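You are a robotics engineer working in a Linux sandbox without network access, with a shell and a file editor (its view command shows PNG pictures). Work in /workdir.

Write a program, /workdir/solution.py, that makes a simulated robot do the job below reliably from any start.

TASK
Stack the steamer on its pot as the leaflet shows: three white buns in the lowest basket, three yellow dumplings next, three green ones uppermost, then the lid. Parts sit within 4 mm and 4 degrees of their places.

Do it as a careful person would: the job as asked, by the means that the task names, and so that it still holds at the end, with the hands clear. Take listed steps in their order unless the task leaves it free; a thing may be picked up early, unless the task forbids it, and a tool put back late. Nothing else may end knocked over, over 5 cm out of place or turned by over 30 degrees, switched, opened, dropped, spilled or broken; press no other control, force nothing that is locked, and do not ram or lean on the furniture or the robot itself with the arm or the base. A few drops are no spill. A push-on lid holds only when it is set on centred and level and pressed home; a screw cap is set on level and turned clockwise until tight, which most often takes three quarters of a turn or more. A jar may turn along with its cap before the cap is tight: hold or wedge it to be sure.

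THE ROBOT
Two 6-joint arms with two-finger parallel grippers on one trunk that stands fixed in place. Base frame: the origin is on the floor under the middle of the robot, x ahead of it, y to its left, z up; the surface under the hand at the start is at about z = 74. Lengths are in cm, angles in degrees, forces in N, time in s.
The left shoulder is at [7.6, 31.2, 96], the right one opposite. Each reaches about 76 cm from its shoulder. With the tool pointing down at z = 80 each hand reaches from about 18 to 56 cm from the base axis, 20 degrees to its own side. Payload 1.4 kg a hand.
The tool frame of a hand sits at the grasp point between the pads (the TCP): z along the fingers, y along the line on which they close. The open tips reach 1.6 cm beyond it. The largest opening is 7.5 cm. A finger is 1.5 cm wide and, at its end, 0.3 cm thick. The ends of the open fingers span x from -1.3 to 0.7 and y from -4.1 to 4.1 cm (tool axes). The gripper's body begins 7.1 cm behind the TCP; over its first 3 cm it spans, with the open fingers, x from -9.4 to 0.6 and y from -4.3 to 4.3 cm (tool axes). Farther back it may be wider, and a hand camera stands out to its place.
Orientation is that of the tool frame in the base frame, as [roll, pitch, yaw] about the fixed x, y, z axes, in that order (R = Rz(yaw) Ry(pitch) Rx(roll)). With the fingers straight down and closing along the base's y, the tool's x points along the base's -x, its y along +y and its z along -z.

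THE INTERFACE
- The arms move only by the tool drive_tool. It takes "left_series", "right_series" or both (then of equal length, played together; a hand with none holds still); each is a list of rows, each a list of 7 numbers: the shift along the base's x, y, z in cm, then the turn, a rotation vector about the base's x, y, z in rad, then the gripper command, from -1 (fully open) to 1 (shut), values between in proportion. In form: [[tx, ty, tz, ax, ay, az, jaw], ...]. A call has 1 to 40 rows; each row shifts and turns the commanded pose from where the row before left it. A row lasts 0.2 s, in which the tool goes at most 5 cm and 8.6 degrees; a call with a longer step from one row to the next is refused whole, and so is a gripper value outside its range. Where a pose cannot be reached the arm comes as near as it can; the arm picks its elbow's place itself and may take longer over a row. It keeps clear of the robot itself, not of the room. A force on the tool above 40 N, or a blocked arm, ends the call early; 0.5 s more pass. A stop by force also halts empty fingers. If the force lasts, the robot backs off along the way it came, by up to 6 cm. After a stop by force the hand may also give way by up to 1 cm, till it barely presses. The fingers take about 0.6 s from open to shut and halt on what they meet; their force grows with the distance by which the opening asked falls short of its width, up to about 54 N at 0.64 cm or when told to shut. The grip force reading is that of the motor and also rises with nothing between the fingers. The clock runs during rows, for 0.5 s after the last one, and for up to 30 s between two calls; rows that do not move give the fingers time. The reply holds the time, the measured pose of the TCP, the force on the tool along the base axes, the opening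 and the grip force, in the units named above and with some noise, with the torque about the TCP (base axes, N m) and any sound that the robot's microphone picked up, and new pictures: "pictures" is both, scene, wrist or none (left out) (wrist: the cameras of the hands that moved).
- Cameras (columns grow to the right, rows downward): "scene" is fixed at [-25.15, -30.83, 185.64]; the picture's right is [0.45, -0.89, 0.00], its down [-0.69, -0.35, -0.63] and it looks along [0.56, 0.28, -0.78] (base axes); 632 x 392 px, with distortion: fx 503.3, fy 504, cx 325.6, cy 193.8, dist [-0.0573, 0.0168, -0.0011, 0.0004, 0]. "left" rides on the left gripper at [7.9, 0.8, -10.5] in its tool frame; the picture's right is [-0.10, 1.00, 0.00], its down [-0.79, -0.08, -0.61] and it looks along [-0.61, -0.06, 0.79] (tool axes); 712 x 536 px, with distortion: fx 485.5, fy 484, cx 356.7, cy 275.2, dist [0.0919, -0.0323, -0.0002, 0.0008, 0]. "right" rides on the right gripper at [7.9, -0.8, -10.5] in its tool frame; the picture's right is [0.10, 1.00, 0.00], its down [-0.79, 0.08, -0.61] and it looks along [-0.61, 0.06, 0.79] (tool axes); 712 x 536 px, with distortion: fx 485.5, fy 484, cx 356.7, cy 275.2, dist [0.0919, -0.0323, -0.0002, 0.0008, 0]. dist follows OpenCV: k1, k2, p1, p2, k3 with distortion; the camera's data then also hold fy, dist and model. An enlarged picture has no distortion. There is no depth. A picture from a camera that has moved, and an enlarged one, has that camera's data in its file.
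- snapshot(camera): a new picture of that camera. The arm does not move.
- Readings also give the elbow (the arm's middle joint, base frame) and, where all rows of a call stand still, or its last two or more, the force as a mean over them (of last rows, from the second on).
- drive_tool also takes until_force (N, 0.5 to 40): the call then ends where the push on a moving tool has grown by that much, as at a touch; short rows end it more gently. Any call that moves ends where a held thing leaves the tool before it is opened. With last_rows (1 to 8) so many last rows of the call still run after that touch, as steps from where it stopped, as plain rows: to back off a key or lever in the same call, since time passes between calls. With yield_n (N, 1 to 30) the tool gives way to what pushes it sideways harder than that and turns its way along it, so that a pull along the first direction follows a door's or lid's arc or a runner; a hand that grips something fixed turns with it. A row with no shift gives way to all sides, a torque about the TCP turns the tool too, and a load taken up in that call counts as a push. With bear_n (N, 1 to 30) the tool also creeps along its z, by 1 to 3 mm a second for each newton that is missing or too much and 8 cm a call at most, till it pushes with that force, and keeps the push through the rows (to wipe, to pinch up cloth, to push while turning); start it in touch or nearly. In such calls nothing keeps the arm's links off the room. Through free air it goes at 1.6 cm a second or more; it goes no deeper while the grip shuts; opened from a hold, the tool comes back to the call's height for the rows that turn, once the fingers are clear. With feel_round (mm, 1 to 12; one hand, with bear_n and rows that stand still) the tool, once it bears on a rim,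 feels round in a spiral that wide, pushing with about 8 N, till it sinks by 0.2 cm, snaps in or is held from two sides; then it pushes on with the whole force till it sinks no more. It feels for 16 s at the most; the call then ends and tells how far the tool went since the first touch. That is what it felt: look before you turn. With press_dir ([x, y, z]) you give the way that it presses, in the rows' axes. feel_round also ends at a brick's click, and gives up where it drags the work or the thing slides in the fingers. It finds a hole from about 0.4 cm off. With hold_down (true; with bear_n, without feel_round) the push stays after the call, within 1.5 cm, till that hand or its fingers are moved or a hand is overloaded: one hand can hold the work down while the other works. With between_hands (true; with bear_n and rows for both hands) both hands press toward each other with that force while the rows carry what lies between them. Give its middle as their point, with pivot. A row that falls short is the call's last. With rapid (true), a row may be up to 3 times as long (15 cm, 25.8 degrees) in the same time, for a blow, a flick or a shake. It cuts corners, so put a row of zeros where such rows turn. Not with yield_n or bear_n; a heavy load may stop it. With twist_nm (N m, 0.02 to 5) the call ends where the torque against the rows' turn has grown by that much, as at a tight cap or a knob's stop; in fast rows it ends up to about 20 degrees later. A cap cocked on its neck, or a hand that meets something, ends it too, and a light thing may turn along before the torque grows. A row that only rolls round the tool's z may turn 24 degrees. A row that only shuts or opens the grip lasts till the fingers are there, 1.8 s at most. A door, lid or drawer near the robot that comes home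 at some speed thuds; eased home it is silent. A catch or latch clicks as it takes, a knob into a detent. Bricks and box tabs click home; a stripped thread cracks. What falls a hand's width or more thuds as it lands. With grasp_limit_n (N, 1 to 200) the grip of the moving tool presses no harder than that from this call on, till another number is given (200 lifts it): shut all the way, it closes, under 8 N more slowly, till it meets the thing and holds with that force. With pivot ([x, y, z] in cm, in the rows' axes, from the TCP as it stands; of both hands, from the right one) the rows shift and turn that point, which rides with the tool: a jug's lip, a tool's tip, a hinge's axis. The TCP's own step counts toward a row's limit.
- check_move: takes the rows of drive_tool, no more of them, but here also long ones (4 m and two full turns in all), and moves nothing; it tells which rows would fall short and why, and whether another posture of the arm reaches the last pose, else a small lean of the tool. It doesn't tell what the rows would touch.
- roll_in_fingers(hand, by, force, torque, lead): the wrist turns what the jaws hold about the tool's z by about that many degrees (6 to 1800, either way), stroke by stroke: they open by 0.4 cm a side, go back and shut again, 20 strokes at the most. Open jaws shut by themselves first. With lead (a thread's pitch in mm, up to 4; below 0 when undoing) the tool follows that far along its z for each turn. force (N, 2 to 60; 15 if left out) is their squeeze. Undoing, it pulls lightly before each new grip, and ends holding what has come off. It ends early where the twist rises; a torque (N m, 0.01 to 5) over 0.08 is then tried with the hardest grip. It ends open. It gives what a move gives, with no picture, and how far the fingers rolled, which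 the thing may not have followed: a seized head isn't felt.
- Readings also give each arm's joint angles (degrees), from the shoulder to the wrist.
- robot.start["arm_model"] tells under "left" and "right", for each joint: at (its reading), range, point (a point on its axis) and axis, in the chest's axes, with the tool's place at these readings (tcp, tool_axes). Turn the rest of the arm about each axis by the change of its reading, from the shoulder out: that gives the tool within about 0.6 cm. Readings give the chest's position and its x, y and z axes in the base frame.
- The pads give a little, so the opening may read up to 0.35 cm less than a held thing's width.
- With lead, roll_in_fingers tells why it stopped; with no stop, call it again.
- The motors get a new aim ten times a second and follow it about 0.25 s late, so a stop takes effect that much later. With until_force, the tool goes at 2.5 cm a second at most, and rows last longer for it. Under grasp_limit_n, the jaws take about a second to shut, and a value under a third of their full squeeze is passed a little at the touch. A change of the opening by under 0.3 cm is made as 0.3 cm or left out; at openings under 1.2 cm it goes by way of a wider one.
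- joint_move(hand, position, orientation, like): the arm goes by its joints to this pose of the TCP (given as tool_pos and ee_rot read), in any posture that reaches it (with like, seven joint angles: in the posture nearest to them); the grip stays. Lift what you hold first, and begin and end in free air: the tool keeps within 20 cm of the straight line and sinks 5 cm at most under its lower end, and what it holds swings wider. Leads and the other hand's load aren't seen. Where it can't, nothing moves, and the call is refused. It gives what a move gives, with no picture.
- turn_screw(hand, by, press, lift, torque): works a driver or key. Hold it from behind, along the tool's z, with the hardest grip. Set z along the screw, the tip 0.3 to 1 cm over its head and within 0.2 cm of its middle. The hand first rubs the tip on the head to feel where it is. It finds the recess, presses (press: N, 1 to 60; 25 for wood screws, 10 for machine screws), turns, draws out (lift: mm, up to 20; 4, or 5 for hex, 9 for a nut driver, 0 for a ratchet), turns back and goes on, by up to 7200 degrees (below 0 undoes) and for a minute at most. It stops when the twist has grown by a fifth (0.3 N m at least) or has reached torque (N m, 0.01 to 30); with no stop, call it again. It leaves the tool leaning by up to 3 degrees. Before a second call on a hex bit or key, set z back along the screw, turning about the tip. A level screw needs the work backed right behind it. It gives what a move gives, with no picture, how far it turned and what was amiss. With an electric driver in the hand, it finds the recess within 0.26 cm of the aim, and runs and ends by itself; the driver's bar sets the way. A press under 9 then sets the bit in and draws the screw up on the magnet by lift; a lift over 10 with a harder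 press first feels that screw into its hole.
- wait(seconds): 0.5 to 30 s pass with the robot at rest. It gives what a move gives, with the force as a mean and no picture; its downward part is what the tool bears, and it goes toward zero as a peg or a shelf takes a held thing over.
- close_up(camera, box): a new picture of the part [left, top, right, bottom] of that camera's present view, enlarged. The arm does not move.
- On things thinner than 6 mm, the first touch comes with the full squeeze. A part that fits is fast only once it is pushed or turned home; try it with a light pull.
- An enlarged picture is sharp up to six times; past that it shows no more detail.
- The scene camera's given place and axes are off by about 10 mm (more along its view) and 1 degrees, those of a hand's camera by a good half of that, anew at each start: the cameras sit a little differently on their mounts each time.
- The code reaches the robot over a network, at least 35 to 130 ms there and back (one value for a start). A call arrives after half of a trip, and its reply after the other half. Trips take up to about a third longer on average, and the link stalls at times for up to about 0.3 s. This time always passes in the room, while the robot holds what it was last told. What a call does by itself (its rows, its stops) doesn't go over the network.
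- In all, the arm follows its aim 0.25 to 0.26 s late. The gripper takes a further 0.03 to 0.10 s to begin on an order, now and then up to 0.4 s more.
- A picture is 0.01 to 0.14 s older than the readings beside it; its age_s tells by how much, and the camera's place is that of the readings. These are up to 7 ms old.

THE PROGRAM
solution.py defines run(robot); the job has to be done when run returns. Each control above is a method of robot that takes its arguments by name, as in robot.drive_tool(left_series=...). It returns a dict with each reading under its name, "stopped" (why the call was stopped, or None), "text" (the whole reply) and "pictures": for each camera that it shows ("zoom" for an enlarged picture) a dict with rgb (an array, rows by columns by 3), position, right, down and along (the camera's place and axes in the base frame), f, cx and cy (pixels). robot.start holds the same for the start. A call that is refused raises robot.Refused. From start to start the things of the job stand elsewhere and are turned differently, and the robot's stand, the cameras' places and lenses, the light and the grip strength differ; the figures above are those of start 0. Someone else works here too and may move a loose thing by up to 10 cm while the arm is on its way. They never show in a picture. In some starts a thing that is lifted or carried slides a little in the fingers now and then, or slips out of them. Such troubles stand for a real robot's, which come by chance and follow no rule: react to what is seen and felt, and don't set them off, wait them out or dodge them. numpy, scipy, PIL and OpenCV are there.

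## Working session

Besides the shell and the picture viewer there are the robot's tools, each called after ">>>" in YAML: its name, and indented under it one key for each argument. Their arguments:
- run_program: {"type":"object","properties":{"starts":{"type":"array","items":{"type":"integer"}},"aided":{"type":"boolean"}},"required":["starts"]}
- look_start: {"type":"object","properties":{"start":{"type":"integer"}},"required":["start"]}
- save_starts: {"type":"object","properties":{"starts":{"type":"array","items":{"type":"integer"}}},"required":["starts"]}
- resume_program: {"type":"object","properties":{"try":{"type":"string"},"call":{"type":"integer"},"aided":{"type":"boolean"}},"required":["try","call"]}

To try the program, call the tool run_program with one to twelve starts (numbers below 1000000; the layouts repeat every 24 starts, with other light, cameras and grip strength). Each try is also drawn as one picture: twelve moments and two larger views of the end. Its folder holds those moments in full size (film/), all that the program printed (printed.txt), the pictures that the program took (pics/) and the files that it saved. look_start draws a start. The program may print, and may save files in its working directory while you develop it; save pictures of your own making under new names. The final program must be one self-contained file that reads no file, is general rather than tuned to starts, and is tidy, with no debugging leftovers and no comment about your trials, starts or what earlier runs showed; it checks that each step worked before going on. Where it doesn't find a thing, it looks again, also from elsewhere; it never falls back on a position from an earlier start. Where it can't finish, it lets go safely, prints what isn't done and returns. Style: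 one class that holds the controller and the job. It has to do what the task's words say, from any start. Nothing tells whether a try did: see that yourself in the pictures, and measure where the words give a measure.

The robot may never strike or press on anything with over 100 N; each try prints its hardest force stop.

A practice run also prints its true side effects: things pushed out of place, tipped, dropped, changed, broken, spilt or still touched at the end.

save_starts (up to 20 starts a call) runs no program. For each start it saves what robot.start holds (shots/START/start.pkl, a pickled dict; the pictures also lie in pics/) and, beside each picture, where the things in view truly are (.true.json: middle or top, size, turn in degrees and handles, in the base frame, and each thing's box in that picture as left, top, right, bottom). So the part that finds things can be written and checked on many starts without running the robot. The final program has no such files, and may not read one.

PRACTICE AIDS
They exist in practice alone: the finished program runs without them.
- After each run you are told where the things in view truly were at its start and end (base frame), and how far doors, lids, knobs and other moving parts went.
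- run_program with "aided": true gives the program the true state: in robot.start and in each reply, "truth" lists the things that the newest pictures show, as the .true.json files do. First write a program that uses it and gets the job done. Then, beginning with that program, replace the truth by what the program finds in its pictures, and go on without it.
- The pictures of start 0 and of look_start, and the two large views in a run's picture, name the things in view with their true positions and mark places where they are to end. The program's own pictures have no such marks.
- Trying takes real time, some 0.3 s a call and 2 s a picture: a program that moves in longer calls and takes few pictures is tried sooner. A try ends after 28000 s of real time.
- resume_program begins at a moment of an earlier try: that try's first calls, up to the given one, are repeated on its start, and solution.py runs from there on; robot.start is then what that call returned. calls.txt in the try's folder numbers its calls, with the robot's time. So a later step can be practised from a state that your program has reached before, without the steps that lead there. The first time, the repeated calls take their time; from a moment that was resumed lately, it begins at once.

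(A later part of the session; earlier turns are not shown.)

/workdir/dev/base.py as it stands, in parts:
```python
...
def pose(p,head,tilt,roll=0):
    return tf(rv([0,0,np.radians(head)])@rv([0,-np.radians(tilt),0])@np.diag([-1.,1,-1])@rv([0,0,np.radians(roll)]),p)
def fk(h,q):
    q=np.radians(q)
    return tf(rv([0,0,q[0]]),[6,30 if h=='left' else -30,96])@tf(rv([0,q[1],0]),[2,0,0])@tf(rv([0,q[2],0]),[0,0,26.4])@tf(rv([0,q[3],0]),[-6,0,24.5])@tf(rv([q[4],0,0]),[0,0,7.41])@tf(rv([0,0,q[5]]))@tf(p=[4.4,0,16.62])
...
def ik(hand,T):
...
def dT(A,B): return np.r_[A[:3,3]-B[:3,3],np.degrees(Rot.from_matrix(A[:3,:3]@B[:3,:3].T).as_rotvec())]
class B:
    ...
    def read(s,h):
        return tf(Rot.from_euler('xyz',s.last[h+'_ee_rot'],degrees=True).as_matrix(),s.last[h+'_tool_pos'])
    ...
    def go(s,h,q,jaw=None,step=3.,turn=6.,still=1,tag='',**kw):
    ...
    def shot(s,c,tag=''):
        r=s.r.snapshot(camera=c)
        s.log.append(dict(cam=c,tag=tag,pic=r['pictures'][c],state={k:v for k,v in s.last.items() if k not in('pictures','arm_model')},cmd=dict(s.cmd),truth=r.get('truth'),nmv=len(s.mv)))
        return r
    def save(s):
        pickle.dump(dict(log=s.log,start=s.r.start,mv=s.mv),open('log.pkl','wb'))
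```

>>> run_program:
  starts: [9]
  aided: true

```text
start 9: the program crashed; ended at 7 s after 9 calls; force stops 0; side effects: none; picture: runs/006_start9/film.png
truly, at the start (base frame, cm): steamer pot middle [63.3, 3.9, 77.0], turned -135.0 degrees; steamer basket middle [73.0, 36.3, 76.9], turned -139.0 degrees; pork bun middle [60.7, 22.9, 76.9], turned -96.0 degrees; pork bun middle [41.7, 13.0, 76.9], turned 104.0 degrees; pork bun middle [54.8, 17.2, 76.9], turned -16.0 degrees; steamer basket middle [79.4, 18.2, 76.9], turned -115.0 degrees; shumai dumpling middle [35.8, 7.3, 76.8], turned -176.0 degrees; shumai dumpling middle [59.3, 30.2, 76.8], turned -136.0 degrees; shumai dumpling middle [49.0, 11.5, 76.8], turned 64.0 degrees; steamer basket middle [47.3, -15.7, 76.9], turned -97.0 degrees; cabbage dumpling middle [53.4, 24.5, 76.8], turned -56.0 degrees; cabbage dumpling middle [43.1, 5.7, 76.8], turned 144.0 degrees; cabbage dumpling middle [47.5, 18.8, 76.8], turned 24.0 degrees; steamer lid middle [27.7, -9.3, 76.9], turned -133.0 degrees; dumpling board middle [49.7, 16.5, 74.6], turned -136.0 degrees
truly, at the end (base frame, cm): steamer pot middle [63.3, 3.9, 77.0], turned -135.0 degrees; steamer basket middle [73.0, 36.3, 76.9], turned -139.0 degrees; pork bun middle [60.7, 22.9, 76.9], turned -96.0 degrees; pork bun middle [41.7, 13.0, 76.9], turned 104.0 degrees; pork bun middle [54.8, 17.2, 76.9], turned -16.0 degrees; steamer basket middle [79.4, 18.2, 76.9], turned -115.0 degrees; shumai dumpling middle [35.8, 7.3, 76.8], turned -176.0 degrees; shumai dumpling middle [59.3, 30.2, 76.8], turned -136.0 degrees; shumai dumpling middle [49.0, 11.5, 76.8], turned 64.0 degrees; steamer basket middle [47.3, -15.7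, 76.9], turned -97.0 degrees; cabbage dumpling middle [53.4, 24.5, 76.8], turned -56.0 degrees; cabbage dumpling middle [43.1, 5.7, 76.8], turned 144.0 degrees; cabbage dumpling middle [47.5, 18.8, 76.8], turned 24.0 degrees; steamer lid middle [27.7, -9.3, 76.9], turned -133.0 degrees; dumpling board middle [49.7, 16.5, 74.6], turned -136.0 degrees; bearing block middle [16.3, -53.0, 75.6], turned -135.0 degrees
 right t 2.7 q [ 4.02  0.2  98.95 70.88  0.7   3.96] qerr [ 0.18  1.6  -0.95  0.82  0.6   0.64] err [ 0.11 -0.01 -0.3 ] F [7.1, 2.5, 3.7] None 
 left t 5.8 q [-18.3   39.89  44.82  58.43  16.78  21.07] qerr [ 0.4  -0.29 -1.02  1.77 -0.88 -0.97] err [-0.25  0.68  0.45] F [-13.5, 4.9, -5.9] None 
Traceback (most recent call last):
  File "solution.py", line 72, in run
    b.go('left',pose([40,22,106],-90,55))
    ~~~~^^^^^^^^^^^^^^^^^^^^^^^^^^^^^^^^^
  File "solution.py", line 48, in go
    P=[fk(h,q0+(q-q0)*i/n) for i in range(n+1)]
                ~^~~
TypeError: unsupported operand type(s) for -: 'NoneType' and 'float'
```

```bash
cd /workdir; ls; ls dev runs; cat dev/base.py; echo ------; cat solution.py | tail -80
```

```text
dev
pics
runs
shots
solution.py
start0
dev:
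base.py
cal.pkl
cal.py
cal2.pkl
cal2.py
cal3.py
cal4.py
cal5.py
common.py
e1.py
e2.py
e3.py
e4.py
e5.py
kin.py
m0.png
m1.png
m2.png
m3.png
mont.py
t.png
tile.py

runs:
003_start9
004_start9
005_start14
005_start3
005_start9
006_start9
import numpy as np, pickle, time
from scipy.spatial.transform import Rotation as Rot
np.set_printoptions(precision=2,suppress=True,linewidth=170)
def rv(v): return Rot.from_rotvec(v).as_matrix()
def tf(R=np.eye(3),p=(0,0,0)):
    T=np.eye(4);T[:3,:3]=R;T[:3,3]=p;return T
def pose(p,head,tilt,roll=0):
    return tf(rv([0,0,np.radians(head)])@rv([0,-np.radians(tilt),0])@np.diag([-1.,1,-1])@rv([0,0,np.radians(roll)]),p)
def fk(h,q):
    q=np.radians(q)
    return tf(rv([0,0,q[0]]),[6,30 if h=='left' else -30,96])@tf(rv([0,q[1],0]),[2,0,0])@tf(rv([0,q[2],0]),[0,0,26.4])@tf(rv([0,q[3],0]),[-6,0,24.5])@tf(rv([q[4],0,0]),[0,0,7.41])@tf(rv([0,0,q[5]]))@tf(p=[4.4,0,16.62])
L1,L2=26.4,np.hypot(6,24.5); A2=np.arctan2(6,24.5)
def ik(hand,T):
    y0=30 if hand=='left' else -30
    R=T[:3,:3]; W=T[:3,3]-4.4*R[:,0]-16.62*R[:,2]
    q1=np.arctan2(W[1]-y0,W[0]-6)
    e=np.array([np.cos(q1),np.sin(q1),0]); n=np.array([-np.sin(q1),np.cos(q1),0])
    z=R[:,2]; a=np.arctan2(z@e,z[2]); q5=-np.arcsin(z@n)
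    r=np.hypot(W[0]-6,W[1]-y0)-2-7.41*np.sin(a); h=W[2]-96-7.41*np.cos(a)
    d=np.hypot(r,h)
    c=np.clip((d*d-L1*L1-L2*L2)/(2*L1*L2),-1,1); b=np.arccos(c)
    q2=np.arctan2(r,h)-np.arctan2(L2*np.sin(b),L1+L2*np.cos(b)); q3=b+A2
    a=a%(2*np.pi); q4=a-q2-q3
    x0=e*np.cos(a)-np.array([0,0,1.])*np.sin(a)
    q6=np.arctan2(np.cross(x0,R[:,0])@z,x0@R[:,0])
    q=np.degrees([q1,q2,q3,q4,q5,q6])
    return q if d<51.1 and abs(q[3])<83 and abs(q[4])<80 and abs(q[5])<113 and q[2]<165 and -80<q[1]<112 else None
def mount(h):
    s=1 if h=='left' else -1
    R=np.array([[-.1*s,1,0],[-.79,-.08*s,-.61],[-.61,-.06*s,.79]]).T
    U,_,V=np.linalg.svd(R); return tf(U@V,[7.9,.8*s,-10.45])
def dT(A,B): return np.r_[A[:3,3]-B[:3,3],np.degrees(Rot.from_matrix(A[:3,:3]@B[:3,:3].T).as_rotvec())]
class B:
    def __init__(s,robot):
        s.r=robot; s.last=robot.start; s.log=[]; s.jaw={'left':-1,'right':-1}; s.mv=[]
        s.cmd={h:s.q(h) for h in ('left','right')}
    def read(s,h):
        return tf(Rot.from_euler('xyz',s.last[h+'_ee_rot'],degrees=True).as_matrix(),s.last[h+'_tool_pos'])
    def q(s,h):
        q=np.array(s.last[h+'_joint angles'])[[0,1,3,4,5,6]]; q[4]-=90
        if h=='left': q*=[-1,1,1,1,-1,-1]
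        return q
    def go(s,h,q,jaw=None,step=3.,turn=6.,still=1,tag='',**kw):
        if q.shape==(4,4): q=ik(h,q)
        if jaw is not None: s.jaw[h]=jaw
        q0=s.cmd[h]
        for n in range(1,40):
            P=[fk(h,q0+(q-q0)*i/n) for i in range(n+1)]
            D=np.array([dT(b,a) for a,b in zip(P,P[1:])])
            if np.linalg.norm(D[:,:3],axis=1).max()<step and np.linalg.norm(D[:,3:],axis=1).max()<turn: break
        rows=[[*map(float,d[:3]),*map(float,np.radians(d[3:])),s.jaw[h]] for d in D]+[[0,0,0,0,0,0,s.jaw[h]]]*still
        r=s.r.drive_tool(**{h+'_series':rows},**kw); s.last={**s.last,**r}; s.cmd[h]=q.copy()
        M=s.read(h)
        s.mv.append(dict(h=h,q0=q0,q=q,state={k:v for k,v in r.items() if k not in('pictures','truth')},tag=tag))
        print(tag,h,'t',r['clock'],'q',q,'qerr',s.q(h)-q,'err',dT(M,fk(h,q))[:3],'F',r[h+'_wrist_force'],r['stopped'],'SHORT' if 'short by' in r['text'] else '')
        return r
    def shot(s,c,tag=''):
        r=s.r.snapshot(camera=c)
        s.log.append(dict(cam=c,tag=tag,pic=r['pictures'][c],state={k:v for k,v in s.last.items() if k not in('pictures','arm_model')},cmd=dict(s.cmd),truth=r.get('truth'),nmv=len(s.mv)))
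        return r
    def save(s):
        pickle.dump(dict(log=s.log,start=s.r.start,mv=s.mv),open('log.pkl','wb'))
------
    q=np.radians(q)
    return tf(rv([0,0,q[0]]),[6,30 if h=='left' else -30,96])@tf(rv([0,q[1],0]),[2,0,0])@tf(rv([0,q[2],0]),[0,0,26.4])@tf(rv([0,q[3],0]),[-6,0,24.5])@tf(rv([q[4],0,0]),[0,0,7.41])@tf(rv([0,0,q[5]]))@tf(p=[4.4,0,16.62])
L1,L2=26.4,np.hypot(6,24.5); A2=np.arctan2(6,24.5)
def ik(hand,T):
    y0=30 if hand=='left' else -30
    R=T[:3,:3]; W=T[:3,3]-4.4*R[:,0]-16.62*R[:,2]
    q1=np.arctan2(W[1]-y0,W[0]-6)
    e=np.array([np.cos(q1),np.sin(q1),0]); n=np.array([-np.sin(q1),np.cos(q1),0])
    z=R[:,2]; a=np.arctan2(z@e,z[2]); q5=-np.arcsin(z@n)
    r=np.hypot(W[0]-6,W[1]-y0)-2-7.41*np.sin(a); h=W[2]-96-7.41*np.cos(a)
    d=np.hypot(r,h)
    c=np.clip((d*d-L1*L1-L2*L2)/(2*L1*L2),-1,1); b=np.arccos(c)
    q2=np.arctan2(r,h)-np.arctan2(L2*np.sin(b),L1+L2*np.cos(b)); q3=b+A2
    a=a%(2*np.pi); q4=a-q2-q3
    x0=e*np.cos(a)-np.array([0,0,1.])*np.sin(a)
    q6=np.arctan2(np.cross(x0,R[:,0])@z,x0@R[:,0])
    q=np.degrees([q1,q2,q3,q4,q5,q6])
    return q if d<51.1 and abs(q[3])<83 and abs(q[4])<80 and abs(q[5])<113 and q[2]<165 and -80<q[1]<112 else None
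def mount(h):
    s=1 if h=='left' else -1
    R=np.array([[-.1*s,1,0],[-.79,-.08*s,-.61],[-.61,-.06*s,.79]]).T
    U,_,V=np.linalg.svd(R); return tf(U@V,[7.9,.8*s,-10.45])
def dT(A,B): return np.r_[A[:3,3]-B[:3,3],np.degrees(Rot.from_matrix(A[:3,:3]@B[:3,:3].T).as_rotvec())]
class B:
    def __init__(s,robot):
        s.r=robot; s.last=robot.start; s.log=[]; s.jaw={'left':-1,'right':-1}; s.mv=[]
        s.cmd={h:s.q(h) for h in ('left','right')}
    def read(s,h):
        return tf(Rot.from_euler('xyz',s.last[h+'_ee_rot'],degrees=True).as_matrix(),s.last[h+'_tool_pos'])
    def q(s,h):
        q=np.array(s.last[h+'_joint angles'])[[0,1,3,4,5,6]]; q[4]-=90
        if h=='left': q*=[-1,1,1,1,-1,-1]
        return q
    def go(s,h,q,jaw=None,step=3.,turn=6.,still=1,tag='',**kw):
        if q.shape==(4,4): q=ik(h,q)
        if jaw is not None: s.jaw[h]=jaw
        q0=s.cmd[h]
        for n in range(1,40):
            P=[fk(h,q0+(q-q0)*i/n) for i in range(n+1)]
            D=np.array([dT(b,a) for a,b in zip(P,P[1:])])
            if np.linalg.norm(D[:,:3],axis=1).max()<step and np.linalg.norm(D[:,3:],axis=1).max()<turn: break
        rows=[[*map(float,d[:3]),*map(float,np.radians(d[3:])),s.jaw[h]] for d in D]+[[0,0,0,0,0,0,s.jaw[h]]]*still
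        r=s.r.drive_tool(**{h+'_series':rows},**kw); s.last={**s.last,**r}; s.cmd[h]=q.copy()
        M=s.read(h)
        s.mv.append(dict(h=h,q0=q0,q=q,state={k:v for k,v in r.items() if k not in('pictures','truth')},tag=tag))
        print(tag,h,'t',r['clock'],'q',q,'qerr',s.q(h)-q,'err',dT(M,fk(h,q))[:3],'F',r[h+'_wrist_force'],r['stopped'],'SHORT' if 'short by' in r['text'] else '')
        return r
    def shot(s,c,tag=''):
        r=s.r.snapshot(camera=c)
        s.log.append(dict(cam=c,tag=tag,pic=r['pictures'][c],state={k:v for k,v in s.last.items() if k not in('pictures','arm_model')},cmd=dict(s.cmd),truth=r.get('truth'),nmv=len(s.mv)))
        return r
    def save(s):
        pickle.dump(dict(log=s.log,start=s.r.start,mv=s.mv),open('log.pkl','wb'))
def run(robot):
    b=B(robot)
    b.go('right',pose([33,-28,100],0,10))
    def zoom(c,X,half):
        p=b.log[-1]['pic']; d=np.array(X)-p['position']; u=p['f']*(d@p['right'])/(d@p['along'])+p['cx']; v=p['f']*(d@p['down'])/(d@p['along'])+p['cy']
        r=robot.close_up(camera=c,box=[int(max(0,u-half)),int(max(0,v-half*.75)),int(min(712,u+half)),int(min(536,v+half*.75))]); b.log.append(dict(cam='zoom',pic=r['pictures']['zoom'])); b.log.append(b.log[-2])
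    b.go('left',pose([56,10,103],-45,40)); r=b.shot('left','leaflet')
    for box in ([255,240,345,308],[350,235,440,303],[255,145,345,213],[445,145,535,213],[345,145,435,213],[160,145,250,213]):
        r=robot.close_up(camera='left',box=box); b.log.append(dict(cam='zoom',pic=r['pictures']['zoom']))
    b.go('left',pose([40,22,106],-90,55))
    for T,j in ((pose([38,-8,100],0,0),-1),(pose([38,-8,100],90,0),-1),(pose([38,-8,100],90,0),.7)):
        b.go('right',T,jaw=j,still=4); b.shot('left'); zoom('left',T[:3,3]+[0,0,4],130); zoom('left',T[:3,3]+[0,0,1],60)
    b.go('right',pose([33,-28,100],0,10),jaw=-1)
    # side views of the food
    b.go('left',pose([40,24,92],-45,52)); b.go('left',pose([40,22,82],-45,58)); b.shot('left')
    b.go('left',pose([36,16,82],-45,58)); b.shot('left')
    b.go('left',pose([36,16,95],-45,58))
    # dither test
    h='left'; q=ik(h,pose([58,8,96],-20,46))
    w=np.array([.35,1.5,1.3,1.1,.9,1.])
    for k in range(6):
        b.go(h,q+np.random.default_rng(k).choice([-1,1],6)*[3,4,4,5,5,5]); b.go(h,q,tag='plain')
        seq=[q]+[q+w*a for a in ([1.4,1.4,-1.25,-1.25,1.1,1.1,-1,-1,.9,.9,-.8,-.8,.7,.7,-.5,-.5] if k<3 else [2,-2,1.8,-1.8,1.6,-1.6,1.4,-1.4,1.2,-1.2,1,-1,.8,-.8])]+[q,q]
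        D=[dT(fk(h,y),fk(h,x)) for x,y in zip(seq,seq[1:])]
        r=robot.drive_tool(left_series=[[*map(float,d[:3]),*map(float,np.radians(d[3:])),-1] for d in D]); b.last={**b.last,**r}
        print('dither',b.q(h)-q,dT(b.read(h),fk(h,q))[:3],r['clock'],'SHORT' if 'short' in r['text'] else '')
    b.save()
```

```bash
cd /workdir; cat dev/common.py; echo -----; cat dev/cal.py; echo ----; cat dev/cal4.py; ls runs/006_start9/pics
```

```text
import pickle, json, numpy as np, cv2
from scipy.spatial.transform import Rotation as Rot
from scipy.optimize import least_squares
np.set_printoptions(precision=2,suppress=True,linewidth=170)
def load(s): return pickle.load(open(f'/workdir/shots/{s}/start.pkl','rb'))
def truth(s,c): return json.load(open(f'/workdir/shots/{s}/pics/000_{c}.true.json'))['things']
def rv(v): return Rot.from_rotvec(v).as_matrix()
def camT(p):
    R=np.array([p['right'],p['down'],p['along']],float).T
    U,_,V=np.linalg.svd(R); T=np.eye(4); T[:3,:3]=U@V; T[:3,3]=p['position']; return T
def proj(p,T,X):
    Y=(np.atleast_2d(X)-T[:3,3])@T[:3,:3]
    x=Y[:,0]/Y[:,2]; y=Y[:,1]/Y[:,2]
    if 'dist' in p:
        k1,k2,p1,p2,k3=p['dist']; r=np.minimum(x*x+y*y,1.5); g=1+k1*r+k2*r*r
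        x,y=x*g+2*p1*x*y+p2*(r+2*x*x), y*g+p1*(r+2*y*y)+2*p2*x*y
    return np.c_[p['f']*x+p['cx'],p.get('fy',p['f'])*y+p['cy']]
def tf(R=np.eye(3),p=(0,0,0)):
    T=np.eye(4);T[:3,:3]=R;T[:3,3]=p;return T
def readT(st,h): return tf(Rot.from_euler('xyz',st[h+'_ee_rot'],degrees=True).as_matrix(),st[h+'_tool_pos'])
def readq(st,h):
    q=np.array(st[h+'_joint angles'])[[0,1,3,4,5,6]]; q[4]-=90
    if h=='left': q*=[-1,1,1,1,-1,-1]
    return q
def fk(h,q):
    q=np.radians(q)
    T=tf(rv([0,0,q[0]]),[6,30 if h=='left' else -30,96])@tf(rv([0,q[1],0]),[2,0,0])@tf(rv([0,q[2],0]),[0,0,26.4])@tf(rv([0,q[3],0]),[-6,0,24.5])@tf(rv([q[4],0,0]),[0,0,7.41])@tf(rv([0,0,q[5]]))@tf(p=[4.4,0,16.62])
    return T
def dT(A,B): return np.r_[A[:3,3]-B[:3,3],np.degrees(Rot.from_matrix(A[:3,:3]@B[:3,:3].T).as_rotvec())]
-----
from common import *
import base, sys
from scipy import ndimage as ndi
def chroma(rgb):
    f=np.log(cv2.GaussianBlur(rgb.astype(np.float32),(0,0),0.8)+6)
    u=f[...,0]-f[...,1]; v=f[...,2]-f[...,1]; L=f.mean(2)
    m=(L>np.log(90))&(abs(u)<.25)&(abs(v)<.3)
    u0,v0=np.median(u[m]),np.median(v[m])
    return u-u0,v-v0,L
def blobs(m,amin=150):
    n,lab,st,ce=cv2.connectedComponentsWithStats(cv2.morphologyEx(m.astype(np.uint8),cv2.MORPH_CLOSE,np.ones((5,5))))
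    return [ce[i] for i in range(1,n) if st[i,4]>amin and st[i,0]>0 and st[i,1]>0 and st[i,0]+st[i,2]<m.shape[1] and st[i,4]>.62*st[i,2]*st[i,3]]
def getdata(run):
    d=pickle.load(open(f'/workdir/runs/{run}/log.pkl','rb'))
    T={}
    for t in d['start']['truth']+sum([l['truth'] for l in d['log'] if l.get('truth')],[]): T[t['name'],tuple(t['centre'])]=t
    L=[l for l in d['log'] if l['cam']!='zoom']
    for l in L:
        l['q']=readq(l['state'],l['cam']); l['read']=readT(l['state'],l['cam']); l['uvL']=chroma(l['pic']['rgb'])
    return d,list(T.values()),L
def delta(x): return tf(rv(np.radians(x[3:6])),x[:3])
def coarse(T,L,h):
    obs=[]
    for l in L:
        if l['cam']!=h: continue
        u,v,_=l['uvL']
        for name,m,dz in (('cabbage',(u<-.18)&(v<-.35),-.1),('shumai',(u>.2)&(v>-.2),1.1)):
            X=np.array([t['centre'] for t in T if name in t['name']])+[0,0,dz]
            for b in blobs(m): obs.append((l,X,b))
    def cam(l,x): return fk(h,l['q']+x[:6])@base.mount(h)@delta(x[6:])
    def res(x):
        r=[]
        for l,X,b in obs:
            e=proj(l['pic'],cam(l,x),X)-b; r.append(e[np.argmin((e**2).sum(1))])
        return np.r_[np.ravel(r)/3,x[:6]/2,x[6:9]/.5,x[9:]/1]
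    x=np.zeros(12)
    for sc in (10,3,1): x=least_squares(res,x,loss='cauchy',f_scale=sc).x
    print(h,len(obs),x,np.median(abs(res(x)[:-12]*3)))
    for l in L:
        if l['cam']==h: l['C']=cam(l,x)
def circ(c,r,z,n=120):
    a=np.arange(n)*2*np.pi/n; e=np.c_[np.cos(a),np.sin(a),0*a]
    return np.array([c[0],c[1],z])+r*e,np.c_[-e[:,1],e[:,0],0*a],e
def curves(T,C,G):
    out=[]
    for t in T:
        c=t['centre']
        k={'steamer basket':'b','steamer pot':'p','steamer lid':'l'}.get(t['name'])
        if k:
            for nm in G:
                if nm[0]!=k: continue
                X,D,e=circ(c,*G[nm]); facing=np.einsum('ij,ij->i',e,C[:3,3]-X)
                m=facing>2 if 'foot' in nm else facing<-1 if 'far' in nm else facing>1 if 'near' in nm else facing==facing
                out+=[(nm,c,np.nonzero(m)[0])]
        if 'board' in t['name']: pass
    return out
def measure(l,X,D,W):
    p=l['pic'];C=l['C'];U=proj(p,C,X);V=proj(p,C,X+.05*D)-U;V/=np.linalg.norm(V,axis=1)[:,None];N=np.c_[V[:,1],-V[:,0]]
    s=np.arange(-W-1,W+1.1,.5)
    if 'f' not in l: l['f']=cv2.GaussianBlur(np.sqrt(p['rgb'].astype(np.float32)),(0,0),.7)
    P=U[:,None]+s[None,:,None]*N[:,None]
    prof=sum(cv2.remap(l['f'],(P[...,0]+k*V[:,0:1]).astype(np.float32),(P[...,1]+k*V[:,1:2]).astype(np.float32),cv2.INTER_LINEAR) for k in (-2,0,2))/3
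    g=np.linalg.norm(prof[:,2:]-prof[:,:-2],axis=2); s=s[1:-1]
    i=np.argmax(g[:,1:-1]*np.exp(-.5*(s[1:-1]/W)**2),1)+1; k=np.arange(len(X))
    a,b,c=g[k,i-1],g[k,i],g[k,i+1]; off=s[i]+.25*(a-c)/np.minimum(a-2*b+c,-1e-6)
    ok=(b>.25)&(b>=a)&(b>=c)&(P[...,0].min(1)>2)&(P[...,1].min(1)>2)&(P[...,0].max(1)<709)&(P[...,1].max(1)<533)&(prof.mean(2).min(1)>6)&(((X-C[:3,3])@C[:3,2])>5)
    return ok,U+off[:,None]*N,N
G={'b_outfar':[7.87,79.75],'b_outnear':[7.8,79.8],'b_in':[7.25,79.8],'b_foot':[7.9,74.05],'p_outfar':[8.3,80],'p_outnear':[8.3,80],'p_in':[7.3,80],'l_outfar':[7.85,77],'l_foot':[7.9,74.05]}
def refine(T,l,Ws=(8,5,3,2)):
    C0=l['C'].copy()
    for W in Ws:
        M=[]
        for nm,c,idx in curves(T,l['C'],G):
            if not len(idx): continue
            X,D,e=circ(c,*G[nm]); ok,U,N=measure(l,X[idx],D[idx],W)
            if ok.sum()>5: M.append((nm,c,idx[ok],U[ok],N[ok]))
        if not M: l['M']=[];l['n']=0;return
        X=np.vstack([circ(c,*G[nm])[0][i] for nm,c,i,_,_ in M]);U=np.vstack([m[3] for m in M]);N=np.vstack([m[4] for m in M])
        C=l['C']
        f=lambda x:np.r_[((proj(l['pic'],C@delta(x),X)-U)*N).sum(1),dT(C@delta(x),C0)*.5]
        s=least_squares(f,np.zeros(6),loss='cauchy',f_scale=W/5); l['C']=C@delta(s.x)
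    l['M']=M; l['n']=(abs(s.fun)<.7).sum(); l['med']=np.median(abs(s.fun)); l['sd']=np.sqrt(np.diag(np.linalg.inv(s.jac.T@s.jac)))
def draw(T,l):
    im=l['pic']['rgb'][...,::-1].copy()
    for nm,c,idx in curves(T,l['C'],G):
        for u in proj(l['pic'],l['C'],circ(c,*G[nm])[0][idx]):
            if abs(u).max()<2000: cv2.circle(im,tuple((u*16).astype(int)),12,(0,0,255),-1,cv2.LINE_AA,4)
    return im
if __name__=='__main__':
    import tile
    out={}
    for run in ('005_start3','005_start9','005_start14'):
        d,T,L=getdata(run)
        for h in ('left','right'): coarse(T,L,h)
        for l in L: refine(T,l)
        print([(l['n'],round(l.get('med',9),2)) for l in L].__repr__().replace('np.int64','').replace('np.float64',''))
        if run=='005_start3': cv2.imwrite('t.png',tile.tile([draw(T,L[i]) for i in (0,1,3,6,26,31)],2,1))
        for l in L: l.pop('uvL'); l.pop('f',None)
        out[run]=(d['mv'],T,L)
    pickle.dump(out,open('cal.pkl','wb'))
----
from cal import *
out=pickle.load(open('cal2.pkl','rb'))
G.clear(); G.update({'b_outfar':[7.91,79.8],'b_outnear':[7.9,79.78],'b_infar':[7.2,79.68],'b_innear':[7.3,79.8],'b_foot':[7.91,74.79],'p_outfar':[8.28,80],'p_outnear':[8.3,80],'p_infar':[7.31,79.85],'p_innear':[7.35,80],'l_outfar':[7.9,77],'l_outnear':[7.9,77],'l_foot':[7.9,74.8]})
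def frames(h,q):
    q=np.radians(q)
    Ts=[tf(rv([0,0,q[0]]),[6,30 if h=='left' else -30,96]),tf(rv([0,q[1],0]),[2,0,0]),tf(rv([0,q[2],0]),[0,0,26.4]),tf(rv([0,q[3],0]),[-6,0,24.5]),tf(rv([q[4],0,0]),[0,0,7.41]),tf(rv([0,0,q[5]]))]
    F=[Ts[0]]
    for t in Ts[1:]: F.append(F[-1]@t)
    return F
def grav(h,q):
    F=frames(h,q); ax=[2,1,1,1,0,2]
    ms=[(1,[0,0,13],1.2),(2,[-5,0,12],1.0),(3,[0,0,5],.45),(4,[0,0,1],.4),(5,[0,0,7],.7)]
    tau=np.zeros(6)
    for j in range(6):
        for k,c,m in ms:
            if k>=j: tau[j]+=np.cross((F[k]@np.r_[c,1])[:3]-F[j][:3,3],[0,0,-9.81*m])@F[j][:3,ax[j]]/100
    return tau
def exq(l):
    q=base.ik(l['cam'],l['read']); return l['q'] if q is None else q
for run,(mv,T,L) in out.items():
    for h in ('left','right'):
        S=[l for l in L if l['cam']==h and l['n']>200]
        for l in S:
            l['qx']=exq(l); l['tau']=grav(h,l['qx']); l['lag']=np.clip((l['qx']-l['cmd'][h])/[.15,.5,.5,.5,.4,.4],-1,1)
            l['X']=np.vstack([circ(c,*G[nm])[0][i] for nm,c,i,_,_ in l['M']])[::2];l['U']=np.vstack([m[3] for m in l['M']])[::2];l['N']=np.vstack([m[4] for m in l['M']])[::2]
        def pic(l,k):
            p=dict(l['pic']);p['f']*=1+k[0]/100;p['fy']*=1+k[0]/100+k[1]/100;p['cx']+=k[2];p['cy']+=k[3];p['dist']=np.array(p['dist'])+[k[4]/100,0,0,0,0];return p
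        # intrinsics with free poses
        k=np.zeros(5)
        for it in range(3):
            H=np.diag(1/np.array([3,1,10,10,5.])**2);g=H@k;tot=[]
            for l in S:
                f=lambda x:((proj(pic(l,k+x[6:]),l['C']@delta(x),l['X'])-l['U'])*l['N']).sum(1)
                s=least_squares(lambda x:f(np.r_[x,np.zeros(5)]),np.zeros(6),loss='cauchy',f_scale=.4);l['C']=l['C']@delta(s.x)
                r=f(np.zeros(11));J=np.array([(f(np.eye(11)[i]*1e-3)-r)/1e-3 for i in range(11)]).T;w=1/(1+(r/.4)**2)/1.**2
                A=J.T@(J*w[:,None]);b=J.T@(w*r);l['A']=A[:6,:6]
                H+=A[6:,6:]-A[6:,:6]@np.linalg.solve(A[:6,:6],A[:6,6:]);g+=b[6:]-A[6:,:6]@np.linalg.solve(A[:6,:6],b[:6]);tot.append(np.median(abs(r)))
            if it<2:k=k-np.linalg.solve(H,g)
        print(run,h,'intr',k,'sd',np.sqrt(np.diag(np.linalg.inv(H))),np.mean(tot).round(3))
        def cam(l,x): return tf(rv(np.radians([x[24],x[25],0])),[0,0,0])@fk(h,l['qx']+x[:6]+x[12:18]*l['lag']+x[18:24]*l['tau'])@base.mount(h)@delta(x[6:12])
        for name,sb,sg in (('plain',1e-4,1e-4),('play',.5,1e-4),('play+sag',.5,.3)):
            sd=np.r_[[3]*6,[1]*3,[2]*3,[sb]*6,[sg]*6,[1e-4]*2]
            def res(z):
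                x=z*sd
                return np.r_[np.concatenate([dT(cam(l,x),l['C'])*[1,1,1,.6,.6,.6] for l in S])/.1,z]
            x=least_squares(res,np.zeros(26),loss='soft_l1',f_scale=1.5).x*sd; R=np.array([dT(cam(l,x),l['C']) for l in S])
            print('   ',name,'rms',R.std(0),'| off',x[:6],'mount',x[6:12],'play',x[12:18],'sag',x[19:23])
000_left.json
000_left.png
000_right.json
000_right.png
000_scene.json
000_scene.png
004_left.json
004_left.png
005_zoom.json
005_zoom.png
006_zoom.json
006_zoom.png
007_zoom.json
007_zoom.png
008_zoom.json
008_zoom.png
009_zoom.json
009_zoom.png
010_zoom.json
010_zoom.png
```

```bash
cd /workdir; cat dev/tile.py; python dev/tile.py dev/t.png 3 0.75 runs/006_start9/pics/00[5-9]_zoom.png runs/006_start9/pics/010_zoom.png; cat dev/cal5.py
```

```text
import sys, cv2, numpy as np
def tile(ims, cols, scale=1.0):
    ims=[cv2.resize(i,None,fx=scale,fy=scale,interpolation=cv2.INTER_AREA) if scale!=1 else i for i in ims]
    H=max(i.shape[0] for i in ims);W=max(i.shape[1] for i in ims)
    ims=[cv2.copyMakeBorder(i,0,H-i.shape[0],0,W-i.shape[1],0) for i in ims]
    while len(ims)%cols: ims.append(ims[0]*0)
    return np.vstack([np.hstack(ims[k:k+cols]) for k in range(0,len(ims),cols)])
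if __name__=='__main__':
    out=sys.argv[1]; cols=int(sys.argv[2]); sc=float(sys.argv[3])
    ims=[]
    for f in sys.argv[4:]:
        i=cv2.imread(f); cv2.putText(i,f.split('/')[-1][:-4],(5,22),0,0.7,(0,255,255),2); ims.append(i)
    cv2.imwrite(out,tile(ims,cols,sc))
exec(open('cal4.py').read().split('for run,')[0])
def fkx(h,q,g):
    q=np.radians(q)
    return delta(g[:6])@tf(rv([0,0,q[0]]),[6,30 if h=='left' else -30,96])@tf(rv([0,q[1],0]),[2,0,0])@tf(rv([0,q[2],0]),[0,0,26.4+g[6]])@tf(rv([0,q[3],0]),[-6,0,24.5+g[7]])@tf(rv([q[4],0,0]),[0,0,7.41+g[8]])@tf(rv([0,0,q[5]]))@tf(p=[4.4,0,16.62])
RES={}
for run,(mv,T,L) in out.items():
    for h in ('left','right'):
        S=[l for l in L if l['cam']==h and l['n']>150]
        for l in S:
            l['qx']=exq(l); l['tau']=grav(h,l['qx']); l['lag']=np.clip((l['qx']-l['cmd'][h])/[.15,.5,.5,.5,.4,.4],-1,1)
        def cam(l,x): return fkx(h,l['qx']+x[:6]+x[12:18]*l['lag']+x[18:24]*l['tau'],x[24:])@base.mount(h)@delta(x[6:12])
        for name,sbase,slink in (('play+sag',1e-4,1e-4),('base',1,1e-4),('link',1e-4,.5)):
            sd=np.r_[[3]*6,[1]*3,[2]*3,[.3]*6,[.3]*6,[sbase]*6,[slink]*3]
            x=np.zeros(33)
            for l in S: l['Ck']=l['C']
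            def res(z):
                x=z*sd
                return np.r_[np.concatenate([dT(cam(l,x),l['C'])*[1,1,1,.6,.6,.6] for l in S])/.1,z]
            z=least_squares(res,np.zeros(33),loss='soft_l1',f_scale=1.).x
            for W in (4,2.5):
                for l in S:
                    l['C']=cam(l,z*sd);M=[]
                    for nm,c,idx in curves(T,l['C'],G):
                        if not len(idx): continue
                        X,D,e=circ(c,*G[nm]); ok,U,N=measure(l,X[idx],D[idx],W)
                        M.append((X[idx][ok],U[ok],N[ok]))
                    l['X'],l['U'],l['N']=[np.vstack([m[k] for m in M])[::3] for k in range(3)]
                def res2(z):
                    return np.r_[np.concatenate([((proj(l['pic'],cam(l,z*sd),l['X'])-l['U'])*l['N']).sum(1) for l in S]),z*.5]
                s=least_squares(res2,z,loss='cauchy',f_scale=.7,max_nfev=12);z=s.x
            x=z*sd
            for l in S: l['C']=cam(l,x); refine(T,l,(3,2))
            R=np.array([dT(cam(l,x),l['C']) for l in S]); RES[run,h,name]=R
            print(run,h,name,'px',np.median(abs(s.fun)).round(3),'rms',R.std(0),'| off',x[:6],'play',x[12:18],'sag',x[19:23],x[24:30] if sbase>.1 else x[30:] if slink>.1 else '')
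            for l in S: l['C']=l['Ck']
print(np.hstack([RES[r,'left','play+sag'] for r in out]))
```

View /workdir/dev/t.png

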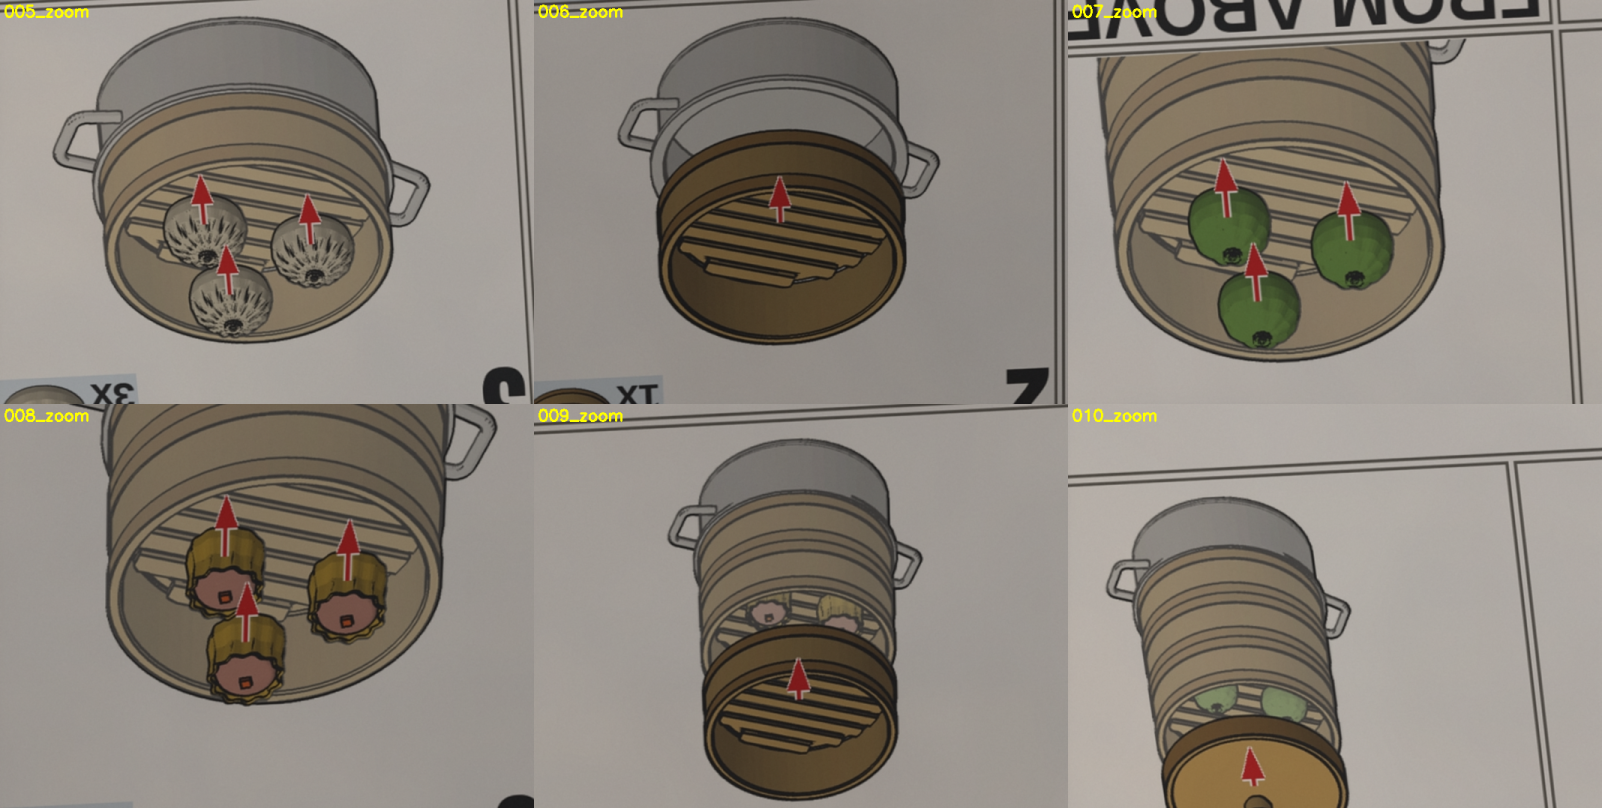

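View /workdir/start0/pics/000_scene.png

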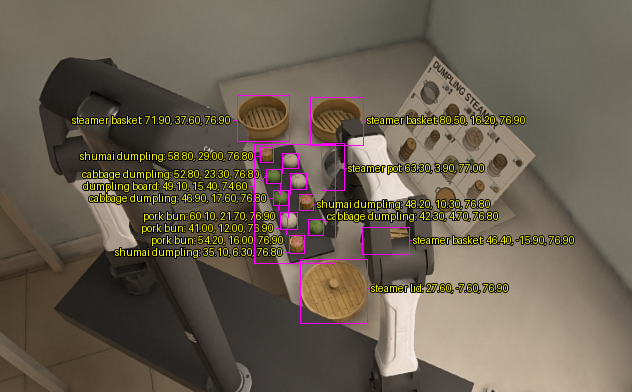

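```bash
cd /workdir; cat > dev/e6.py <<'EOF'
def run(robot):
    b=B(robot)
    b.go('right',pose([33,-28,100],0,10))
    def zoom(c,X,half):
        p=b.log[-1]['pic']; d=np.array(X)-p['position']; u=p['f']*(d@p['right'])/(d@p['along'])+p['cx']; v=p['f']*(d@p['down'])/(d@p['along'])+p['cy']
        r=robot.close_up(camera=c,box=[int(max(0,u-half)),int(max(0,v-half*.75)),int(min(712,u+half)),int(min(536,v+half*.75))]); b.log.append(dict(cam='zoom',pic=r['pictures']['zoom'])); b.log.append(b.log[-2])
    b.go('left',pose([40,14,104],-80,50))
    for T,j in ((pose([42,-8,98],10,0),-1),(pose([42,-8,98],100,0),-1),(pose([42,-8,98],100,0),.7)):
        b.go('right',T,jaw=j,still=4); b.shot('left'); zoom('left',T[:3,3]+[0,0,4],150)
    b.go('right',pose([33,-28,100],0,10),jaw=-1)
    b.go('left',pose([40,24,92],-45,52)); b.go('left',pose([42,22,83],-45,52)); b.shot('left')
    b.go('left',pose([38,16,83],-45,52)); b.shot('left')
    b.go('left',pose([38,16,95],-45,52))
    h='left'; out=[]
    def play(seq,tag):
        q0=b.cmd[h]; S=[q0]+seq
        D=[dT(fk(h,y),fk(h,x)) for x,y in zip(S,S[1:])]
        r=robot.drive_tool(left_series=[[*map(float,d[:3]),*map(float,np.radians(d[3:])),-1] for d in D]); b.last={**b.last,**r}; b.cmd[h]=S[-1].copy()
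        out.append((tag,np.array(S),ik(h,b.read(h)),b.q(h),r['clock'],'short' in r['text']))
    import io,contextlib
    w=np.array([.3,1.4,1.1,.9,.85,.85]); rng=np.random.default_rng(0)
    with contextlib.redirect_stdout(io.StringIO()):
      for P in (pose([60,6,92],-20,46),pose([50,18,88],-35,48)):
        q=ik(h,P); b.go(h,q)
        for k in range(12):
            s=rng.choice([-1,1],6)
            b.go(h,q+s*[2,2.5,2.5,3,3,3])
            if k%3==0: play([q,q],'plain')
            if k%3==1: play([q+w*a*s for a in [-1.5,-1.5,1.4,1.4,-1.3,-1.3,1.2,1.2,-1.1,-1.1,1,1,-.9,-.9,.8,.8]]+[q,q],'slow')
            if k%3==2: play([q+w*a*s for a in [-2,2,-1.9,1.8,-1.7,1.6,-1.5,1.4,-1.3,1.2,-1.1,1,-.9,.8]]+[q,q],'fast')
        for sg in (1,-1):
            for amp in (1.0,1.2,1.4,1.6,1.8,2.0,2.3,2.6):
                for rep in range(2):
                    c=ik(h,b.read(h)); play([c,c+sg*amp*w*[0,1,0,0,0,0],c,c],'pulse2 %.1f'%(sg*amp))
        b.go(h,q)
        for sg in (-1,1):
            for amp in (1.0,1.2,1.4,1.6,1.8,2.0,2.3,2.6):
                for rep in range(2):
                    c=ik(h,b.read(h)); play([c,c+sg*amp*w*[0,0,1,0,0,0],c,c],'pulse3 %.1f'%(sg*amp))
        b.go(h,q)
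    pickle.dump(out,open('fr.pkl','wb'))
    b.save()
EOF
cat dev/base.py dev/e6.py > solution.py; cd dev; python -c "
from base import *
for h,p in (('left',pose([40,14,104],-80,50)),('right',pose([42,-8,98],10,0)),('right',pose([42,-8,98],100,0)),('left',pose([42,22,83],-45,52)),('left',pose([38,16,83],-45,52)),('left',pose([38,16,95],-45,52)),('left',pose([40,24,92],-45,52)),('left',pose([60,6,92],-20,46)),('left',pose([50,18,88],-35,48))): print(ik(h,p))"
```

```text
[-10.95   6.28  91.5   59.14  45.68  59.22]
None
None
[ -1.31  12.64 142.19 -17.61  32.98  30.46]
[-15.11   7.33 150.88 -26.19  23.13  19.49]
[-15.11 -12.83 135.27   9.58  23.13  19.49]
[  2.89  -6.25 135.67   9.95  35.77  34.26]
[-24.66  42.75  69.03  22.31  -3.35  -3.24]
[-10.31  18.31 117.7   -1.26  18.08  17.1 ]
```

```bash
cd /workdir/dev; python -c "
from base import *
for x in (30,34,38):
  for z in (92,96,98):
    print(x,z,ik('right',pose([x,-10,z],10,0)),ik('right',pose([x,-10,z],100,0)))
print(ik('left',pose([34,12,102],-85,50)))"
```

```text
30 92 [36.24 18.56 96.63 64.81 -0.   26.24] [ 46.32  15.4  100.77  63.83  -0.   -53.68]
30 96 [36.24 17.48 88.9  73.62 -0.   26.24] [ 46.32  14.19  93.13  72.68  -0.   -53.68]
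30 98 [36.24 17.45 84.39 78.16 -0.   26.24] [ 46.32  14.09  88.71  77.2   -0.   -53.68]
34 92 [32.71 25.78 86.51 67.71 -0.   22.71] [ 41.78  21.57  92.51  65.91  -0.   -58.22]
34 96 [32.71 25.11 78.37 76.52 -0.   22.71] [ 41.78  20.64  84.65  74.71  -0.   -58.22]
34 98 [32.71 25.33 73.5  81.17 -0.   22.71] [ 41.78  20.71  80.02  79.27  -0.   -58.22]
38 92 [29.75 33.82 74.26 71.92 -0.   19.75] [ 37.92  28.44  82.57  68.99  -0.   -62.08]
38 96 [29.75 33.87 65.1  81.04 -0.   19.75] [ 37.92  27.97  74.17  77.86  -0.   -62.08]
38 98 None [ 37.92  28.33  69.08  82.59  -0.   -62.08]
[-16.69  -4.07 106.69  53.61  45.38  58.26]
```

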